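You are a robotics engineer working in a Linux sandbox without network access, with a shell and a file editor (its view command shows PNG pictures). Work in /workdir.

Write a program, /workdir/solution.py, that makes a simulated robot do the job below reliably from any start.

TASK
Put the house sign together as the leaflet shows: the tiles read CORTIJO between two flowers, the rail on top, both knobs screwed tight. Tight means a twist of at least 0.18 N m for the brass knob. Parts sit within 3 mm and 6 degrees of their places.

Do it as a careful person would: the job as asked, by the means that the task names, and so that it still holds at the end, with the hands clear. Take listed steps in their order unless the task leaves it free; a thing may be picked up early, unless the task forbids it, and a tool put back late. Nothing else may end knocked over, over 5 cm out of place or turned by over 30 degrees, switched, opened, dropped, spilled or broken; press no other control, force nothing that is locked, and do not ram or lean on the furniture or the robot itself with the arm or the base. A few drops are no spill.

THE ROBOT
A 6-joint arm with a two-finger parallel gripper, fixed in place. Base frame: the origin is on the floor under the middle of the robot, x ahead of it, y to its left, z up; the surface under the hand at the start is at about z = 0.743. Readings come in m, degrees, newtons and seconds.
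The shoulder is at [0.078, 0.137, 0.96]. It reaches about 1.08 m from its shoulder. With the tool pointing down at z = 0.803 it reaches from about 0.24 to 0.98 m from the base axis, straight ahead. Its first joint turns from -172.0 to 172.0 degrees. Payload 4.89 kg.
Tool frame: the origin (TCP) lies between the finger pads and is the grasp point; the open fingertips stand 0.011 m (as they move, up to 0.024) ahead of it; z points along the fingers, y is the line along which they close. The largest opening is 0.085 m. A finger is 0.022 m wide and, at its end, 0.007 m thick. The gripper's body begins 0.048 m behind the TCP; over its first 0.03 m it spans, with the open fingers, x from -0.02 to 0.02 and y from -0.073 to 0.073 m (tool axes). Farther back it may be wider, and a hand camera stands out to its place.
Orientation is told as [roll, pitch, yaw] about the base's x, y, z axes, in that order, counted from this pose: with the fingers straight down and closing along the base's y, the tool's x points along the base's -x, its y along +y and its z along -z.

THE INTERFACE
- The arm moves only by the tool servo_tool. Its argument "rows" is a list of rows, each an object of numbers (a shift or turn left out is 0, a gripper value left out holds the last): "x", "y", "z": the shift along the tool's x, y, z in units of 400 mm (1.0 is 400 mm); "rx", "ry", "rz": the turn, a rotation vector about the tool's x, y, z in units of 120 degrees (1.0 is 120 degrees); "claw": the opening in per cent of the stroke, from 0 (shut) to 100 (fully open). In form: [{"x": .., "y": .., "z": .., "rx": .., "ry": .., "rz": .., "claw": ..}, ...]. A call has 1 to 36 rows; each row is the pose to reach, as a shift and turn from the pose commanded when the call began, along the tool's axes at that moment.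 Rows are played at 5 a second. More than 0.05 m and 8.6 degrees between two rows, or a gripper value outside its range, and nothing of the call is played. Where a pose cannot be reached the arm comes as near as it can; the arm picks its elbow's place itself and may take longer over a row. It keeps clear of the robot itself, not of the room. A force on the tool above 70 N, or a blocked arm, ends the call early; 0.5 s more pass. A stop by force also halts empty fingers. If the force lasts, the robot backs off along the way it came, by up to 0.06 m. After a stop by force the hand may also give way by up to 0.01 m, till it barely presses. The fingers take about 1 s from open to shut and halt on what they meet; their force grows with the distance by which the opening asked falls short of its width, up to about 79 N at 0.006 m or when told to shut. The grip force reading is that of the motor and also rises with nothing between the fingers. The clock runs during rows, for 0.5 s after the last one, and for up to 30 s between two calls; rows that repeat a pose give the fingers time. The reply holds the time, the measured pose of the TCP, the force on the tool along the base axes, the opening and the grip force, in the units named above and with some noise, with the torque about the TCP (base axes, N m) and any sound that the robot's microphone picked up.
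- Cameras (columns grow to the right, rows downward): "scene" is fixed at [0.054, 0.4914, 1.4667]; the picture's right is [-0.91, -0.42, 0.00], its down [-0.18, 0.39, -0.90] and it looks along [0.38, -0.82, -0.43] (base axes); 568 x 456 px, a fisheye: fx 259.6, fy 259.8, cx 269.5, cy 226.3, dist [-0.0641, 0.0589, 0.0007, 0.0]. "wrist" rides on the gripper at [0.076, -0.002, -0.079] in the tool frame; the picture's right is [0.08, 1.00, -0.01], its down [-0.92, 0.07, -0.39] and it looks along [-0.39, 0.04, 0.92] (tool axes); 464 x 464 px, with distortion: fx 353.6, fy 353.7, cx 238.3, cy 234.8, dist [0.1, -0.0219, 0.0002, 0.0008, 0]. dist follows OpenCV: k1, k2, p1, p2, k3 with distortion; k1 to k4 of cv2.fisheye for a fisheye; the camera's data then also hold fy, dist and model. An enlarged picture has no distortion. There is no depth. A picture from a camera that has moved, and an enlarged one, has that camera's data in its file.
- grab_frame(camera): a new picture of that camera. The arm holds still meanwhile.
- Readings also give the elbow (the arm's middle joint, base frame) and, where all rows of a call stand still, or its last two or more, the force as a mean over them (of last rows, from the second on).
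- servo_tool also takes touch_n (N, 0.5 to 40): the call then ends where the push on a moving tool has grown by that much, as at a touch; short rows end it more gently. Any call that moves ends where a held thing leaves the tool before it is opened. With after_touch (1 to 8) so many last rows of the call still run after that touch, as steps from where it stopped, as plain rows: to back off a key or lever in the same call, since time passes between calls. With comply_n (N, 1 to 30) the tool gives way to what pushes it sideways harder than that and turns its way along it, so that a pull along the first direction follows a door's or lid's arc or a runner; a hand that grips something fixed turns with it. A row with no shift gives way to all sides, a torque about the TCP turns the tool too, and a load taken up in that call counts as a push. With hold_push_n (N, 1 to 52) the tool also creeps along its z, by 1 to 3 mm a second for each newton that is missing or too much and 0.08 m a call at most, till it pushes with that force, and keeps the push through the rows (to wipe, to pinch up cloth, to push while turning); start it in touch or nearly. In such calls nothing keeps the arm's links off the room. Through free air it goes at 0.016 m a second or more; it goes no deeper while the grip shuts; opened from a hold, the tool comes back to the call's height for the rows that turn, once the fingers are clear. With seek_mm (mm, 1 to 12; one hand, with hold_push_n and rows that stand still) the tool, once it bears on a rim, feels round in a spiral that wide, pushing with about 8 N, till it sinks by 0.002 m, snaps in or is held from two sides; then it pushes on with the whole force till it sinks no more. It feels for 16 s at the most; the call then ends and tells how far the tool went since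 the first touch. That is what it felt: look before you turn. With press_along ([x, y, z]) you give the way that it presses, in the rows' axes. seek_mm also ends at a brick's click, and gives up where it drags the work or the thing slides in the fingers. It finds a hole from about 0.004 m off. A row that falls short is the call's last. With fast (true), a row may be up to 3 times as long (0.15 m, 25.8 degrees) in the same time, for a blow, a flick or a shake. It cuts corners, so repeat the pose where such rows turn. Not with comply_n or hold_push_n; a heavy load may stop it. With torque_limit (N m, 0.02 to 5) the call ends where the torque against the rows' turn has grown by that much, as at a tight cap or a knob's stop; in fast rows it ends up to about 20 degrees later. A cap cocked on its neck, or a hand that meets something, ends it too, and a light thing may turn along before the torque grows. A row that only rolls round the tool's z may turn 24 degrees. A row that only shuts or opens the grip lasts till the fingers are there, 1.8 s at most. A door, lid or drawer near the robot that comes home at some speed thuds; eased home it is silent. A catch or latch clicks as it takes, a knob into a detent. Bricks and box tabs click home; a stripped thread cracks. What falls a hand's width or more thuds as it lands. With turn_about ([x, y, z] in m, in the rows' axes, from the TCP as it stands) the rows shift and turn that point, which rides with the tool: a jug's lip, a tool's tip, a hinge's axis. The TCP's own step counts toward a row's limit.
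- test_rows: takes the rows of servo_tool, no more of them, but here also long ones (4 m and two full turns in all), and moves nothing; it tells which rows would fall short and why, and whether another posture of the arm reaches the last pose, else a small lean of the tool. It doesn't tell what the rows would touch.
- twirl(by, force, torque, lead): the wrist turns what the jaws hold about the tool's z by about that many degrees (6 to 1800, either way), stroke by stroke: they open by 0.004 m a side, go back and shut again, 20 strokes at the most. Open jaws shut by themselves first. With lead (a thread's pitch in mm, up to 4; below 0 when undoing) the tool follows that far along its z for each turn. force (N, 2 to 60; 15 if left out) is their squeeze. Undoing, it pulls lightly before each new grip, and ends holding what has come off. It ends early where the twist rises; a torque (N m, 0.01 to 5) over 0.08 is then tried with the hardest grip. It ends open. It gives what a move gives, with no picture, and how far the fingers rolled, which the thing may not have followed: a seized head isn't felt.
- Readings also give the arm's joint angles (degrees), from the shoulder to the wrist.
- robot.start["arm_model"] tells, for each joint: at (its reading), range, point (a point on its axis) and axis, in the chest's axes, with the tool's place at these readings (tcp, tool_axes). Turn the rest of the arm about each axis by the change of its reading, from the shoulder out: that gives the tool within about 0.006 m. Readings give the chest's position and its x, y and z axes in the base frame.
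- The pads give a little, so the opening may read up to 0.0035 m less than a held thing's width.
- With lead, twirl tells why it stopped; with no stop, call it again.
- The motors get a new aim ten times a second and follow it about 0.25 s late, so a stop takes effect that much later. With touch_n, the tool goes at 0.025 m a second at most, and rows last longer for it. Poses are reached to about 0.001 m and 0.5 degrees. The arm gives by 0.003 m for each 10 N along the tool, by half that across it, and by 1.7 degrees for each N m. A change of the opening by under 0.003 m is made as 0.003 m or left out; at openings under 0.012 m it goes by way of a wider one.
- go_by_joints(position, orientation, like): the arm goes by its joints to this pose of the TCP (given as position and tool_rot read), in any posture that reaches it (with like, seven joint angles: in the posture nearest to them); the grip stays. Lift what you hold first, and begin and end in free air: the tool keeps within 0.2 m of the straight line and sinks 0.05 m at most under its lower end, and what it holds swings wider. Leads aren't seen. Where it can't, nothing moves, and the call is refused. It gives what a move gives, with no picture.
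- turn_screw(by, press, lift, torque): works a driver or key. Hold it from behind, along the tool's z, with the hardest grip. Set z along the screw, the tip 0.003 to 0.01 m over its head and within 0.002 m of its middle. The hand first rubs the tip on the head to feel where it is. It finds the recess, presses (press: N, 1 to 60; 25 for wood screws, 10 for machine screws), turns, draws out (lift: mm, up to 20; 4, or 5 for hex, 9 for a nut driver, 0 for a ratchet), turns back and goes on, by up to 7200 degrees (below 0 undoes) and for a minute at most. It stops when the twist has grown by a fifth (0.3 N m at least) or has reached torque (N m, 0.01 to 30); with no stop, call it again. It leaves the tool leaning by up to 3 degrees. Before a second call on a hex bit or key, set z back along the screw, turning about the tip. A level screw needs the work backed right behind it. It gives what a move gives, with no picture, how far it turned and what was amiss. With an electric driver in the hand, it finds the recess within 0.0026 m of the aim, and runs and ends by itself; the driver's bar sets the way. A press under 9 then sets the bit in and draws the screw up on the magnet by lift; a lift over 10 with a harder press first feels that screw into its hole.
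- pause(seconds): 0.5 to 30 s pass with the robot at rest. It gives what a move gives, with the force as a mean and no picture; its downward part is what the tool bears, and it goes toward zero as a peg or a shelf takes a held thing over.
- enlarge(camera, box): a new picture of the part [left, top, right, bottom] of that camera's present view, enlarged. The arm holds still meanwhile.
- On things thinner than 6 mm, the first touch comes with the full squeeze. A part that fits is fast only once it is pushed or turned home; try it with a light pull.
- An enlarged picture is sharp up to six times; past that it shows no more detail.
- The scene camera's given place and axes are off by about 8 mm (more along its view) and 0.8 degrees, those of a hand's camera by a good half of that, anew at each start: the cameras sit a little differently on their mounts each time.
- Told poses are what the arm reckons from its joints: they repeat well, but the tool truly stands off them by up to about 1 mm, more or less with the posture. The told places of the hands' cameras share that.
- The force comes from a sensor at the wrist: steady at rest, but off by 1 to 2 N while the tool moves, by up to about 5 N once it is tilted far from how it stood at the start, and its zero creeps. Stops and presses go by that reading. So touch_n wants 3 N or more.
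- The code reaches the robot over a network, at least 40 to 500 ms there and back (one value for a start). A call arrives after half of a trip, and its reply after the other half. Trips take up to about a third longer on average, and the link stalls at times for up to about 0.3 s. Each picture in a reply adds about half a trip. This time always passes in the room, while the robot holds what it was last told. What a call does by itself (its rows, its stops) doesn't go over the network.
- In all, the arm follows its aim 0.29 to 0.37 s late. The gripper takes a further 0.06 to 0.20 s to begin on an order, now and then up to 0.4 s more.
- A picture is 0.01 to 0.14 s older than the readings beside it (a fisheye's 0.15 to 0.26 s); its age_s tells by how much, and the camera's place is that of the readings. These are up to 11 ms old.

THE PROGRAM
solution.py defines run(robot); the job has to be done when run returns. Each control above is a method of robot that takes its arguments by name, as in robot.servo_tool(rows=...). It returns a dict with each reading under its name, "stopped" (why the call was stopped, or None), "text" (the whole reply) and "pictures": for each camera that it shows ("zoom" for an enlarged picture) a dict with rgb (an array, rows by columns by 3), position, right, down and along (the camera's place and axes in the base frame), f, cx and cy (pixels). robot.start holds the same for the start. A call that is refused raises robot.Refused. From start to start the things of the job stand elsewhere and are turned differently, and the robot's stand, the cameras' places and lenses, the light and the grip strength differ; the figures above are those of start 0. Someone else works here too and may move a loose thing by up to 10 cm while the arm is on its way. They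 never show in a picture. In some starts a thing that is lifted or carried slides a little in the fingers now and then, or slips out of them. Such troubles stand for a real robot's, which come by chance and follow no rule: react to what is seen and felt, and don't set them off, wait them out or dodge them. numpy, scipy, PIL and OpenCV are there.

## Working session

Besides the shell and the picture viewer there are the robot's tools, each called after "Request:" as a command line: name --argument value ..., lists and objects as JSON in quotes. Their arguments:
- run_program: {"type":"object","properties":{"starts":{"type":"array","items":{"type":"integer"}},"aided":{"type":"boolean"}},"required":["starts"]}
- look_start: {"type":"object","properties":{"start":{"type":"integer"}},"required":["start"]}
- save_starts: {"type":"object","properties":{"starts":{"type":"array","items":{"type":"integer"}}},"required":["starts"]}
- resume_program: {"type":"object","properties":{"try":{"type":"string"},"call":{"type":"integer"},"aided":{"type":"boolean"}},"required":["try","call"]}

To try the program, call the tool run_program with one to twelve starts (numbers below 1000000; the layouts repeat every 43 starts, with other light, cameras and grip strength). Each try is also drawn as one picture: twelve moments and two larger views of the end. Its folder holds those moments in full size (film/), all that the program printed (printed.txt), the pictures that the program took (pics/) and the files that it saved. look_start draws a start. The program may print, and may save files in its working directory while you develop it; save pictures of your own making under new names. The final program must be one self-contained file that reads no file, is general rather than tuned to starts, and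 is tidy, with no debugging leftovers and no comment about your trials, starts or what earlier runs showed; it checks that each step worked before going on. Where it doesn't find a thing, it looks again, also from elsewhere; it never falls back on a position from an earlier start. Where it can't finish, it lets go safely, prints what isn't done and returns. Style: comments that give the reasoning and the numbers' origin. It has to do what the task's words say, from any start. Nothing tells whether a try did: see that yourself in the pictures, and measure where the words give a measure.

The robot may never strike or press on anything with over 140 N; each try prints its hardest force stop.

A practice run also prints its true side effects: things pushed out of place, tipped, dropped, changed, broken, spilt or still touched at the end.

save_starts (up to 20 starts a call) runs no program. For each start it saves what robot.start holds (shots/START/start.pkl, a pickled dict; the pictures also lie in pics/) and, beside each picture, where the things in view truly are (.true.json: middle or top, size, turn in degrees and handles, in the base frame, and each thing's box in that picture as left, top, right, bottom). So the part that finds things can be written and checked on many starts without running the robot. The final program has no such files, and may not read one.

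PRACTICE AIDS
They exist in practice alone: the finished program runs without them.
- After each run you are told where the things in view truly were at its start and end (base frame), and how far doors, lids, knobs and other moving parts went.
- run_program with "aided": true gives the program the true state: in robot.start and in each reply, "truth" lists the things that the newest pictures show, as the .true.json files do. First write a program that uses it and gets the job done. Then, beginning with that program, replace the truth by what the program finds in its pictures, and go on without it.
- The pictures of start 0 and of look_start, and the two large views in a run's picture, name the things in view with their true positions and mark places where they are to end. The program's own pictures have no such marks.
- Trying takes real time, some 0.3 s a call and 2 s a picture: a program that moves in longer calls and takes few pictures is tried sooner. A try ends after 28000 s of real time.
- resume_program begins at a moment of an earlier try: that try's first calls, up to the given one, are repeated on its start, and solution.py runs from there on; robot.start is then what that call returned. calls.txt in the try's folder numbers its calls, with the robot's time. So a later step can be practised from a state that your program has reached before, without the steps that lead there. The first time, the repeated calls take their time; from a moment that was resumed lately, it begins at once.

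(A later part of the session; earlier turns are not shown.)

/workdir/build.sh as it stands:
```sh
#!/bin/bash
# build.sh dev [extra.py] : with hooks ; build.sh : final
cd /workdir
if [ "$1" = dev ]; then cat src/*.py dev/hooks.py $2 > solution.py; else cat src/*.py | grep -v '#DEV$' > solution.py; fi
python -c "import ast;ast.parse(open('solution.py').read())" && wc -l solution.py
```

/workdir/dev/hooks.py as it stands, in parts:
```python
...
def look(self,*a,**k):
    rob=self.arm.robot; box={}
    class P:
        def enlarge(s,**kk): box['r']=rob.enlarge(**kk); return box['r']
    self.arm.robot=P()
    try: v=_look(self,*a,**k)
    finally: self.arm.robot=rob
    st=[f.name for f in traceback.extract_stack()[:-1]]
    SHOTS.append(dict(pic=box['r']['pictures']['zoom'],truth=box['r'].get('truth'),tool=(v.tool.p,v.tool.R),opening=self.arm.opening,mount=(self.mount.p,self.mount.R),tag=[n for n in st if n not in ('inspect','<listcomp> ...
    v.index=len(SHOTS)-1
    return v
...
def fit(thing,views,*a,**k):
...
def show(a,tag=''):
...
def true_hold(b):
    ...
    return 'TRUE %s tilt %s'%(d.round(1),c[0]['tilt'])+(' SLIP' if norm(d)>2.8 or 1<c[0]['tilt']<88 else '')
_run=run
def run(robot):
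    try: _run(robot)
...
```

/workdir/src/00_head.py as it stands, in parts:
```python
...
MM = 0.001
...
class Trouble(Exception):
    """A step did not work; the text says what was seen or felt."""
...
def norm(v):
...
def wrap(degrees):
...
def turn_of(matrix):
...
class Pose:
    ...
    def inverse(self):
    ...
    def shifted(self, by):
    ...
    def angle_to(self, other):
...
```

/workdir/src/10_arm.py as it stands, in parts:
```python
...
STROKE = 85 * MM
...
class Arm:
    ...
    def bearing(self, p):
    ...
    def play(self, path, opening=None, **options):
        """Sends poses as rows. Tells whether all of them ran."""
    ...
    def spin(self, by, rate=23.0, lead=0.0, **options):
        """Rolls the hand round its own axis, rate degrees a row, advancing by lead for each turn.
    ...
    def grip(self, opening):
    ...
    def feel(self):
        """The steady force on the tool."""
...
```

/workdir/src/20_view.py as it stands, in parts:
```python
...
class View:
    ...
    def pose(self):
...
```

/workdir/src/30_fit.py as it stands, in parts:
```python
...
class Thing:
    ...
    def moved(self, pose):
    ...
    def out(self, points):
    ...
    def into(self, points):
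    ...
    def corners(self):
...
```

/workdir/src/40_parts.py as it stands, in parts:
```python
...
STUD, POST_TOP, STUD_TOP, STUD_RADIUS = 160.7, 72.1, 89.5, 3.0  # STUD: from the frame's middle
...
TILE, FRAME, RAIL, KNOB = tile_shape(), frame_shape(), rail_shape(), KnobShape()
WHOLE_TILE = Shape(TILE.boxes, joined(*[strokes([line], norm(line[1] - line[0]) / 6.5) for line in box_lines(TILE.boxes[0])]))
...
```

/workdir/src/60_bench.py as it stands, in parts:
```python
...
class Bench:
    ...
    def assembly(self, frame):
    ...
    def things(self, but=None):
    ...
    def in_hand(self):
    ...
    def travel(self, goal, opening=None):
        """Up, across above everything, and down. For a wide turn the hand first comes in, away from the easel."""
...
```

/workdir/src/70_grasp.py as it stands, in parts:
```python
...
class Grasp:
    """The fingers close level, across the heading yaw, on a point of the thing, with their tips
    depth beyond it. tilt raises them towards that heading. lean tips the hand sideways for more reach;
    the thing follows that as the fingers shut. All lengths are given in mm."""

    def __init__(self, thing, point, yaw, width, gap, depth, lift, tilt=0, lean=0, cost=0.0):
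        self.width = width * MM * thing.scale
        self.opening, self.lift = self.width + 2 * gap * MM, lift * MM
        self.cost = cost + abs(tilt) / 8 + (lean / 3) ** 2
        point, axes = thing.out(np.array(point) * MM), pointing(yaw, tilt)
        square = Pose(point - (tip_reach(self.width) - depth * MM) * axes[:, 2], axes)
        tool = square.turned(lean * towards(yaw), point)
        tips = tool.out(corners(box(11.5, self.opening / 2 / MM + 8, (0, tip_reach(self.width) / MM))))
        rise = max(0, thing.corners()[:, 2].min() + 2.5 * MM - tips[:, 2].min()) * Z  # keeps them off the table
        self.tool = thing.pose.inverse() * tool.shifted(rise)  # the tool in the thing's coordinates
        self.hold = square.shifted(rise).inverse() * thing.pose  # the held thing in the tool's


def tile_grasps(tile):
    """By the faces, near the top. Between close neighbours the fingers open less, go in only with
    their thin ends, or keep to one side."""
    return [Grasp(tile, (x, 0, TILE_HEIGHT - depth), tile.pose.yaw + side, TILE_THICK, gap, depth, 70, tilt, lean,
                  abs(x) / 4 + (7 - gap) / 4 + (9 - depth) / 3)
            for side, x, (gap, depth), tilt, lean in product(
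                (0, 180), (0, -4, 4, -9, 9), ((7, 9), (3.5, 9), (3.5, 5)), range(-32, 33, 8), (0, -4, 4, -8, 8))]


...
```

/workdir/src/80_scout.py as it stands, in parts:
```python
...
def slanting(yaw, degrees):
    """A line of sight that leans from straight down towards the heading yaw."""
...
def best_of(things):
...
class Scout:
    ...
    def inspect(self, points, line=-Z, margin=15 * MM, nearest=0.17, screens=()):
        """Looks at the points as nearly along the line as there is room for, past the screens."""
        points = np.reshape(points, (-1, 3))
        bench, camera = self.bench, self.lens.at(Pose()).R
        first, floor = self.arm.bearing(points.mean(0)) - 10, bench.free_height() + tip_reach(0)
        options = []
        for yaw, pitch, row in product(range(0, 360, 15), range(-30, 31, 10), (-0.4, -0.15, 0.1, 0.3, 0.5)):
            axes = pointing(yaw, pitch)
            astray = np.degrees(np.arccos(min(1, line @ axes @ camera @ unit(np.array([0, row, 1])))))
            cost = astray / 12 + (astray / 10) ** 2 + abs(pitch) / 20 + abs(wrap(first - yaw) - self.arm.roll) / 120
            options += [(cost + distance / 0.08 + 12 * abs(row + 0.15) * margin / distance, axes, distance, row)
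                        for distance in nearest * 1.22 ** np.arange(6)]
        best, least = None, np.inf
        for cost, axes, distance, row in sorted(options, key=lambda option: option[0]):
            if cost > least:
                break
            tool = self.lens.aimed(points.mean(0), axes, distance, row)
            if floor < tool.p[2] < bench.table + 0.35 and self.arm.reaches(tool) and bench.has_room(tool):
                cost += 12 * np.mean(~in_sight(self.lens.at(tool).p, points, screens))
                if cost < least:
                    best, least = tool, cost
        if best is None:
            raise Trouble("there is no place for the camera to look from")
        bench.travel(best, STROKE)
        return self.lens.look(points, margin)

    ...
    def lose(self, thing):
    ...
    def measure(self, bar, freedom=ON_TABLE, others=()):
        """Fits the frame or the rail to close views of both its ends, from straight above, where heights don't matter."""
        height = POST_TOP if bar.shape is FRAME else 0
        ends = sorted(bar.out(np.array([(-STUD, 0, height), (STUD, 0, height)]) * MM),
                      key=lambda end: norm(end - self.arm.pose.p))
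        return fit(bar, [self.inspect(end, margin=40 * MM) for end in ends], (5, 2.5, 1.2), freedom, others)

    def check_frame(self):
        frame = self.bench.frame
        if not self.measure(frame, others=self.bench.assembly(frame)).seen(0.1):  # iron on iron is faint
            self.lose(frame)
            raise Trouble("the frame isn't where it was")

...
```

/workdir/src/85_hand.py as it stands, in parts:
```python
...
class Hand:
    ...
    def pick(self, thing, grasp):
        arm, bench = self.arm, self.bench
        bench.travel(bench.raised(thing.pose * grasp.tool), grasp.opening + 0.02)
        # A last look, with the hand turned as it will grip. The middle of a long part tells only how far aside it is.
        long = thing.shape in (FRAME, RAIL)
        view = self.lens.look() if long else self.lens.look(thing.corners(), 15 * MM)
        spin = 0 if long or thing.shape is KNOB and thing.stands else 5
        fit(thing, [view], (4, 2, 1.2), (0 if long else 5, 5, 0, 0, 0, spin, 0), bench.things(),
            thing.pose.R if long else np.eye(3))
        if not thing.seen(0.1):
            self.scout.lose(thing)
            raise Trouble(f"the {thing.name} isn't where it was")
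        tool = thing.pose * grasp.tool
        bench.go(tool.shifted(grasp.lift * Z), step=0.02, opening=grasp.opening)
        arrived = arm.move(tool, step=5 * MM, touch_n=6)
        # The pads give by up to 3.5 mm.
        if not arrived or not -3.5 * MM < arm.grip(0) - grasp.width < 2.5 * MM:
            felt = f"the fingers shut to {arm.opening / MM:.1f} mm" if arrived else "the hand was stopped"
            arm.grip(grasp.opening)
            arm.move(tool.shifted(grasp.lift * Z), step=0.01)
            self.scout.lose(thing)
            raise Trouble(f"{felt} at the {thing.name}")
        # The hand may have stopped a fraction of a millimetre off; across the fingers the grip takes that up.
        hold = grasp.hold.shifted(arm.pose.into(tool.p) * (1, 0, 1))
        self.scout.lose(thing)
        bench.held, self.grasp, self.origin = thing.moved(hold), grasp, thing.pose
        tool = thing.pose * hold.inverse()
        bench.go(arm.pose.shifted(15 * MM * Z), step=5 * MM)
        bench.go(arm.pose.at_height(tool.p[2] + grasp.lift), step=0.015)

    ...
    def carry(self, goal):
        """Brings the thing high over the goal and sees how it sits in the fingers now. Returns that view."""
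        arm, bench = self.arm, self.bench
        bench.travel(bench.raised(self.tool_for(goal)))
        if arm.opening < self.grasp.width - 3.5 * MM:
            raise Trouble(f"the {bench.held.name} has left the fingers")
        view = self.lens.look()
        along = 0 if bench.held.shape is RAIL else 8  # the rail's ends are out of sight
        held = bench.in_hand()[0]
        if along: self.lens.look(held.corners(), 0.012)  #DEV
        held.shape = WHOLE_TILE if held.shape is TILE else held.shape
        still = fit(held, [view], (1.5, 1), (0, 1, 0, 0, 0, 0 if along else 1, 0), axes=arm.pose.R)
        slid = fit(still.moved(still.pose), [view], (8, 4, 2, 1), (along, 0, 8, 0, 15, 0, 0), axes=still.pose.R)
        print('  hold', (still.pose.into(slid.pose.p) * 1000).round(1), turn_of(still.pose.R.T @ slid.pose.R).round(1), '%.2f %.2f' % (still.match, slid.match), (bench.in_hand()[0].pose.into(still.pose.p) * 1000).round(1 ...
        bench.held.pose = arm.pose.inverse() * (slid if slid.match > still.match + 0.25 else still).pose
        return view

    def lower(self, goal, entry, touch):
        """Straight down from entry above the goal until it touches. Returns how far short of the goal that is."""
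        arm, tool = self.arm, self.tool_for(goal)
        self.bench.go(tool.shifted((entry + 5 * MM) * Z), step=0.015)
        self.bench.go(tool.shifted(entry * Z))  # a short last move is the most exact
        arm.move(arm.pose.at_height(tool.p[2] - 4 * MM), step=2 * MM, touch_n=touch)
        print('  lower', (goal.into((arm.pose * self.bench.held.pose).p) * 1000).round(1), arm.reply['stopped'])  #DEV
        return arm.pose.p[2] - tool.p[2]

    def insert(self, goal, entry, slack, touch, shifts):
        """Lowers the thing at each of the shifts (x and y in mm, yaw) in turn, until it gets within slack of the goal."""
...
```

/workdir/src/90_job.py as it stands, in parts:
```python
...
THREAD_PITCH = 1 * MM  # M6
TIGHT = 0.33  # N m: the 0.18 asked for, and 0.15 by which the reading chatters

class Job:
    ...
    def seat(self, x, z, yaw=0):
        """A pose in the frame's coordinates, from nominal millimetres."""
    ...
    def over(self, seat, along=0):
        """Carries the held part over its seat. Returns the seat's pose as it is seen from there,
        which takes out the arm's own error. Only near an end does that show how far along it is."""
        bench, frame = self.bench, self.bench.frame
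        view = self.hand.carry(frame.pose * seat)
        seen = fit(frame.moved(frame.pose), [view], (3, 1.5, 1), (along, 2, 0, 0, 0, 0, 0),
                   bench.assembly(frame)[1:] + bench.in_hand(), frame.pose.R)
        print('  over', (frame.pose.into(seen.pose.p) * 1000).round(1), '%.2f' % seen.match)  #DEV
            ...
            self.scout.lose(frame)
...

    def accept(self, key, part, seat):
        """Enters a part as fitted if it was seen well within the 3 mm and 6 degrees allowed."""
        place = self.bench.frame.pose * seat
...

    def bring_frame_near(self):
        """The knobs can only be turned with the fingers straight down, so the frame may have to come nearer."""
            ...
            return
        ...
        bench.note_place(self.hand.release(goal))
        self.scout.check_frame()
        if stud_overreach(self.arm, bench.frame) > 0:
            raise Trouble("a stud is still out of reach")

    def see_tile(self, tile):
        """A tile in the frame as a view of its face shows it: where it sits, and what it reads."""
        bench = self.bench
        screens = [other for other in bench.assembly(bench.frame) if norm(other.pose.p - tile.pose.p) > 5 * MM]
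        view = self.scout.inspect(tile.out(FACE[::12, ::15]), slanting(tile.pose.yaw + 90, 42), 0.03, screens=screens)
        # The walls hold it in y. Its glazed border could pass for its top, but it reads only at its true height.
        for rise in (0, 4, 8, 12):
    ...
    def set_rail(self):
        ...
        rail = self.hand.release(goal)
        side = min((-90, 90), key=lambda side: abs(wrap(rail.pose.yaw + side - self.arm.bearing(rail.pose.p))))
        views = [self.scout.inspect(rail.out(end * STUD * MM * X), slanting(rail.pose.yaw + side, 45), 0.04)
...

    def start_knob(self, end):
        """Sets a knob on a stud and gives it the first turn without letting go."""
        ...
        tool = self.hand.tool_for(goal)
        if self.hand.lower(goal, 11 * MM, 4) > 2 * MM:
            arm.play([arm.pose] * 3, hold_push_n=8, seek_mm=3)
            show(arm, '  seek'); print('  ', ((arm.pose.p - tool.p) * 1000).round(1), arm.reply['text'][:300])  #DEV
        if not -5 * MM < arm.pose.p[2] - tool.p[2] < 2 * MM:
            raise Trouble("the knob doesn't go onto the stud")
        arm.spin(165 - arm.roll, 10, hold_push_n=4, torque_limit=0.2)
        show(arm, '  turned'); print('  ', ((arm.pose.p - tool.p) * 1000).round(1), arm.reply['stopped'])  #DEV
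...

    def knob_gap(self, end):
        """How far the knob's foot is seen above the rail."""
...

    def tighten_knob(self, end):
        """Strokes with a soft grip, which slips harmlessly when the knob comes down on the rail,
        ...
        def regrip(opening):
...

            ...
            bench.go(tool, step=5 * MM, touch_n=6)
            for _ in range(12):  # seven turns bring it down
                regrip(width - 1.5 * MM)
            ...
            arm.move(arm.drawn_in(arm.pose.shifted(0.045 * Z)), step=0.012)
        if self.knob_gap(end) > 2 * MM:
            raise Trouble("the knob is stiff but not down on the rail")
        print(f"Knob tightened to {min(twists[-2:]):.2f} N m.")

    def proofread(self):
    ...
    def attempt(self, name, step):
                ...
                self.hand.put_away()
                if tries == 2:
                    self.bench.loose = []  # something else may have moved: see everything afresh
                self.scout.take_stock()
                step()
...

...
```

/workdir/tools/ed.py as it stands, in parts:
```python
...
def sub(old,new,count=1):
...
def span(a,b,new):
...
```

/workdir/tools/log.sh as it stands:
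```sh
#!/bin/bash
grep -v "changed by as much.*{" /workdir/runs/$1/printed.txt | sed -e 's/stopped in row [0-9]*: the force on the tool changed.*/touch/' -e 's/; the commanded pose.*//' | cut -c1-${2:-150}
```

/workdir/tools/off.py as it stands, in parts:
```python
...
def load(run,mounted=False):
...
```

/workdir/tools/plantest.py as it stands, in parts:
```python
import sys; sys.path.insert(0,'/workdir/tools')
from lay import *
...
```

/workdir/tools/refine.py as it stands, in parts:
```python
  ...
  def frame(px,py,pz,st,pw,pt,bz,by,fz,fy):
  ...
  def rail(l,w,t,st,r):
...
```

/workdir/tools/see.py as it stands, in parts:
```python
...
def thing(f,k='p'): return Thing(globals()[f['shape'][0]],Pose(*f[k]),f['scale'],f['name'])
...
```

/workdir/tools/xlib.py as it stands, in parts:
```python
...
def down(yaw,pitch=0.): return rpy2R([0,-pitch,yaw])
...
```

```bash
cd /workdir && python - <<'E'
import glob,json,collections
C=collections.Counter()
for f in glob.glob('shots/*/pics/*scene*.true.json'):
    d=json.load(open(f)); d=d if isinstance(d,list) else d.get('things',d)
    for t in d: C[(t['name'].split()[-1],t.get('tilt'))]+=1
print(sorted(C.items(),key=str))
E
python - <<'E'
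import sys; sys.path.insert(0,'/workdir/tools')
from ed import *
# --- in-hand fit
span("        view = self.lens.look()\n        along = 0 if", "    def lower(", '''        held, long = bench.in_hand()[0], bench.held.shape is RAIL
        held.shape = WHOLE_TILE if held.shape is TILE else held.shape
        view = self.lens.look(held.corners(), 15 * MM)
        still = fit(held, [view], (1.5, 1), (0, 1, 0, 0, 0, 1 if long else 0, 0), axes=arm.pose.R)
        # Things slide down. A tile shows too few edges to tell its tilt as well, and the rail's ends are out of sight.
        freedom = (0, 0, 3, 0, 5, 0, 0) if long else (2, 0, 3, 0, 0, 0, 0)
        slid = best_of(fit(still.moved(still.pose.shifted(-sink * MM * Z)), [view], (2, 1), (0, 0, 3, 0, 0, 0, 0))
                       for sink in range(-4, 21, 4))
        fit(slid, [view], (1.5, 1), freedom, axes=still.pose.R)
        print('  hold', (still.pose.into(slid.pose.p) * 1000).round(1), turn_of(still.pose.R.T @ slid.pose.R).round(1), '%.2f %.2f' % (still.match, slid.match), true_hold(bench))  #DEV
        has_slid = slid.match > still.match + 0.15 and norm(slid.pose.p - still.pose.p) > 2 * MM
        bench.held.pose = arm.pose.inverse() * (slid if has_slid else still).pose

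''')
sub('sits in the fingers now. Returns that view."""','sits in the fingers now."""')
sub('''        view = self.hand.carry(frame.pose * seat)
        seen = fit(frame.moved(frame.pose), [view],''','''        self.hand.carry(frame.pose * seat)
        seen = fit(frame.moved(frame.pose), [bench.lens.look()],''')
# --- grasps
sub('''lean tips the hand sideways for more reach;
    the thing follows that as the fingers shut. All lengths are given in mm."""''','''lean tips the hand sideways; a standing
    tile follows that as the fingers shut. All lengths are given in mm."""''')
sub('''        self.hold = square.shifted(rise).inverse() * thing.pose  # the held thing in the tool's''','''        shut = square if thing.shape is TILE and thing.stands else tool
        self.hold = shut.shifted(rise).inverse() * thing.pose  # the held thing in the tool's''')
sub('''abs(x) / 4 + (7 - gap) / 4 + (9 - depth) / 3)
            for side, x, (gap, depth), tilt, lean in product(
                (0, 180), (0, -4, 4, -9, 9), ((7, 9), (3.5, 9), (3.5, 5)), range(-32, 33, 8), (0, -4, 4, -8, 8))]''','''abs(x) / 4 + (7 - gap) / 4 + (18 - depth) / 6)
            for side, x, (gap, depth), tilt, lean in product(
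                (0, 180), (0, -4, 4, -9, 9), ((7, 18), (7, 9), (3.5, 9), (3.5, 5)), range(-32, 33, 8),
                (0, -4, 4, -8, 8))]''')
# --- no place to look from
sub('''        if best is None:
            raise Trouble("there is no place for the camera to look from")
        bench.travel(best, STROKE)
''','''        if best:
            bench.travel(best, STROKE)
''')
sub('''as there is room for, past the screens."""''','''as there is room for, past the screens;
        failing any such place, from where the hand is."""''')
# --- accept
span('''        """Enters a part as fitted if''','''    def bring_frame_near''','''        """Enters a part as fitted if it was seen down in its seat. Pockets and studs leave only a millimetre
        of play, so what can be amiss is its height and its tilt; 3 mm and 6 degrees are allowed."""
        place = self.bench.frame.pose * seat
        offset = part.middle - part.moved(place).middle
        print('  accept', part.name, (place.into(part.pose.p) * 1000).round(1), turn_of(place.R.T @ part.pose.R).round(1), '%.2f' % part.match)  #DEV
        if not part.seen(0.1):
            self.scout.lose(part)
            raise Trouble(f"the {part.name} isn't seen in its place")
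        if abs(offset[2]) > 2.5 * MM or norm(offset) > 5 * MM or part.pose.angle_to(place) > 4:
            raise Trouble(f"the {part.name} doesn't sit right")
        self.bench.loose.remove(part)
        self.bench.fitted[key] = part.moved(seat)

''')
span('''        side = min((-90, 90), key=lambda side: abs(wrap(rail''','''    def start_knob''','''        self.scout.check_frame()
        side = min((-90, 90), key=lambda side: abs(wrap(rail.pose.yaw + side - self.arm.bearing(rail.pose.p))))
        views = [self.scout.inspect(rail.out(end * STUD * MM * X), slanting(rail.pose.yaw + side, slant), 0.04)
                 for end, slant in ((-1, 0), (-1, 45), (1, 45), (1, 0))]
        seen = best_of(fit(rail.moved(frame.pose * seat.shifted(rise * MM * Z)), views, (4, 2, 1),
                           (2, 2, 5, 0, 2, 1, 0), axes=rail.pose.R) for rise in (0, 6, 12))
        rail.pose, rail.match = seen.pose, seen.match
        self.accept("rail", rail, seat)

''')
sub('''        if not self.measure(frame, others=self.bench.assembly(frame)).seen(0.1):  # iron on iron is faint''','''        if not self.measure(frame, others=self.bench.things()).seen(0.1):  # iron on iron is faint''')
sub('''        return fit(bar, [self.inspect(end, margin=40 * MM) for end in ends], (5, 2.5, 1.2), freedom, others)''','''        views = [self.inspect(end, margin=40 * MM) for end in ends]
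        seen = best_of(fit(bar.moved(bar.pose), views, reaches, freedom, others)
                       for reaches in ((2.5, 1.2), (5, 2.5, 1.2), (15, 8, 4, 2, 1.2)))
        bar.pose, bar.scale, bar.match = seen.pose, seen.scale, seen.match
        return bar''')
# --- knob start
sub('''        if self.hand.lower(goal, 11 * MM, 4) > 2 * MM:
            arm.play([arm.pose] * 3, hold_push_n=8, seek_mm=3)
            show(arm, '  seek'); print('  ', ((arm.pose.p - tool.p) * 1000).round(1), arm.reply['text'][:300])  #DEV
''','''        self.hand.lower(goal, 11 * MM, 4)
        for seek in ({}, {"seek_mm": 3}):  # on the edge of its countersink a push centres it; seeking drags the frame
            if arm.pose.p[2] - tool.p[2] > 2 * MM:
                arm.play([arm.pose] * 8, hold_push_n=8, **seek)
                print('  seek', seek, ((arm.pose.p - tool.p) * 1000).round(1), arm.force)  #DEV
''')
span('''            for _ in range(12):  # seven turns''','''        finally:''','''            turned = 0
            while turned < 9 * 360:  # seven turns bring it down
                regrip(width - 2 * MM)
                free = arm.spin(330, 15, THREAD_PITCH, torque_limit=0.1)
                turned += max(arm.roll + 165, 60)
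                print('  stroke', arm.roll, arm.opening, arm.reply['grip_force'], arm.force, arm.torque, arm.reply['stopped'])  #DEV
                if not free and "torque" in arm.reply["stopped"]:
                    break
            arm.grip(width + 12 * MM)
            arm.spin(-165 - arm.roll)
            arm.feel()
            zero = arm.torque[2]
            regrip(0)
            twist = self.wrench(zero)
''')
sub('''        if self.knob_gap(end) > 2 * MM:
            raise Trouble("the knob is stiff but not down on the rail")
        print(f"Knob tightened to {min(twists[-2:]):.2f} N m.")
''','''        self.scout.check_frame()
        if self.knob_gap(end) > 2 * MM:
            raise Trouble("the knob isn't down on the rail")
        if twist < TIGHT + 0.03:  # the zero of the reading is that uncertain
            raise Trouble(f"the twist rose to only {twist:.2f} N m")
        print(f"Knob tightened to {twist:.2f} N m.")
''')
sub('''    def tighten_knob(self, end):''','''    def wrench(self, zero):
        """Turns on in small steps and returns the twist reached. That rises by 0.02 N m a degree, until
        the pads slip or the sign turns along. Single readings chatter by 0.1 N m, so four are averaged."""
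        readings, twists = [0, 0, 0], [0]
        while twists[-1] < TIGHT + 0.12 and self.arm.roll < 160:
            self.arm.spin(2 if max(readings[-3:]) > 0.08 else 5)
            readings.append(self.arm.torque[2] - zero)
            twists.append(np.mean(readings[-4:]))
            if max(twists[-8:]) < max(twists) > 0.12:
                break
        print('  twists', np.round(readings[3:], 2).tolist(), zero)  #DEV
        return max(twists)

    def tighten_knob(self, end):''')
sub('''TIGHT = 0.33  # N m: the 0.18 asked for, and 0.15 by which the reading chatters''','''TIGHT = 0.18  # N m''')
sub('''                if tries == 2:
                    self.bench.loose = []  # something else may have moved: see everything afresh
''','''                if tries and self.bench.frame:
                    self.scout.check_frame()
                if tries == 3:
                    self.bench.loose = []  # something else may have moved: see everything afresh
''')
# --- dev output
sub('''_run=run
''','''import builtins, io
LOG=open('log.txt','w')
def print(*a):
    b=io.StringIO(); builtins.print(*a,file=b); s=b.getvalue(); LOG.write(s); LOG.flush()
    if s[:2] not in ('  ','==') or 'SLIP' in s or 'sound' in s or 'thud' in s: builtins.print(s.strip()[:110])
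_run=run
''')
E
sed -i 's#/workdir/runs/$1/printed.txt#$(ls /workdir/runs/$1/log.txt 2>/dev/null || echo /workdir/runs/$1/printed.txt)#' tools/log.sh; ./build.sh dev; (time python tools/plantest.py 10 21 36) 2>&1 | tail -12 | cut -c1-250
```

```text
[(('frame', 0), 60), (('holder', 0), 60), (('knob', 0), 68), (('knob', 90), 37), (('rail', 0), 60), (('switch', None), 23), (('tile', 0), 529)]
1931 solution.py
10 | O x9 g7 d9 t0 l0 c7 | J x0 g7 d9 t-8 l0 c5 | RAIL x0 g8 d6 t-42 l4 | K x0 g9 d8 t0 l0 | K x0 g9 d8 t0 l0 10s
21 | O x0 g7 d9 t-16 l0 c7 | R x0 g7 d9 t0 l-4 c6 | RAIL x15 g8 d6 t-36 l8 | K x0 g9 d8 t0 l0 | K x0 g9 d8 t0 l0 10s
36 | f x0 g7 d9 t-8 l0 c5 | RAIL x30 g8 d6 t-48 l4 | K x0 g9 d8 t0 l0 | L6 3--33--3 9s

real	0m29.525s
user	0m27.933s
sys	0m1.504s
```

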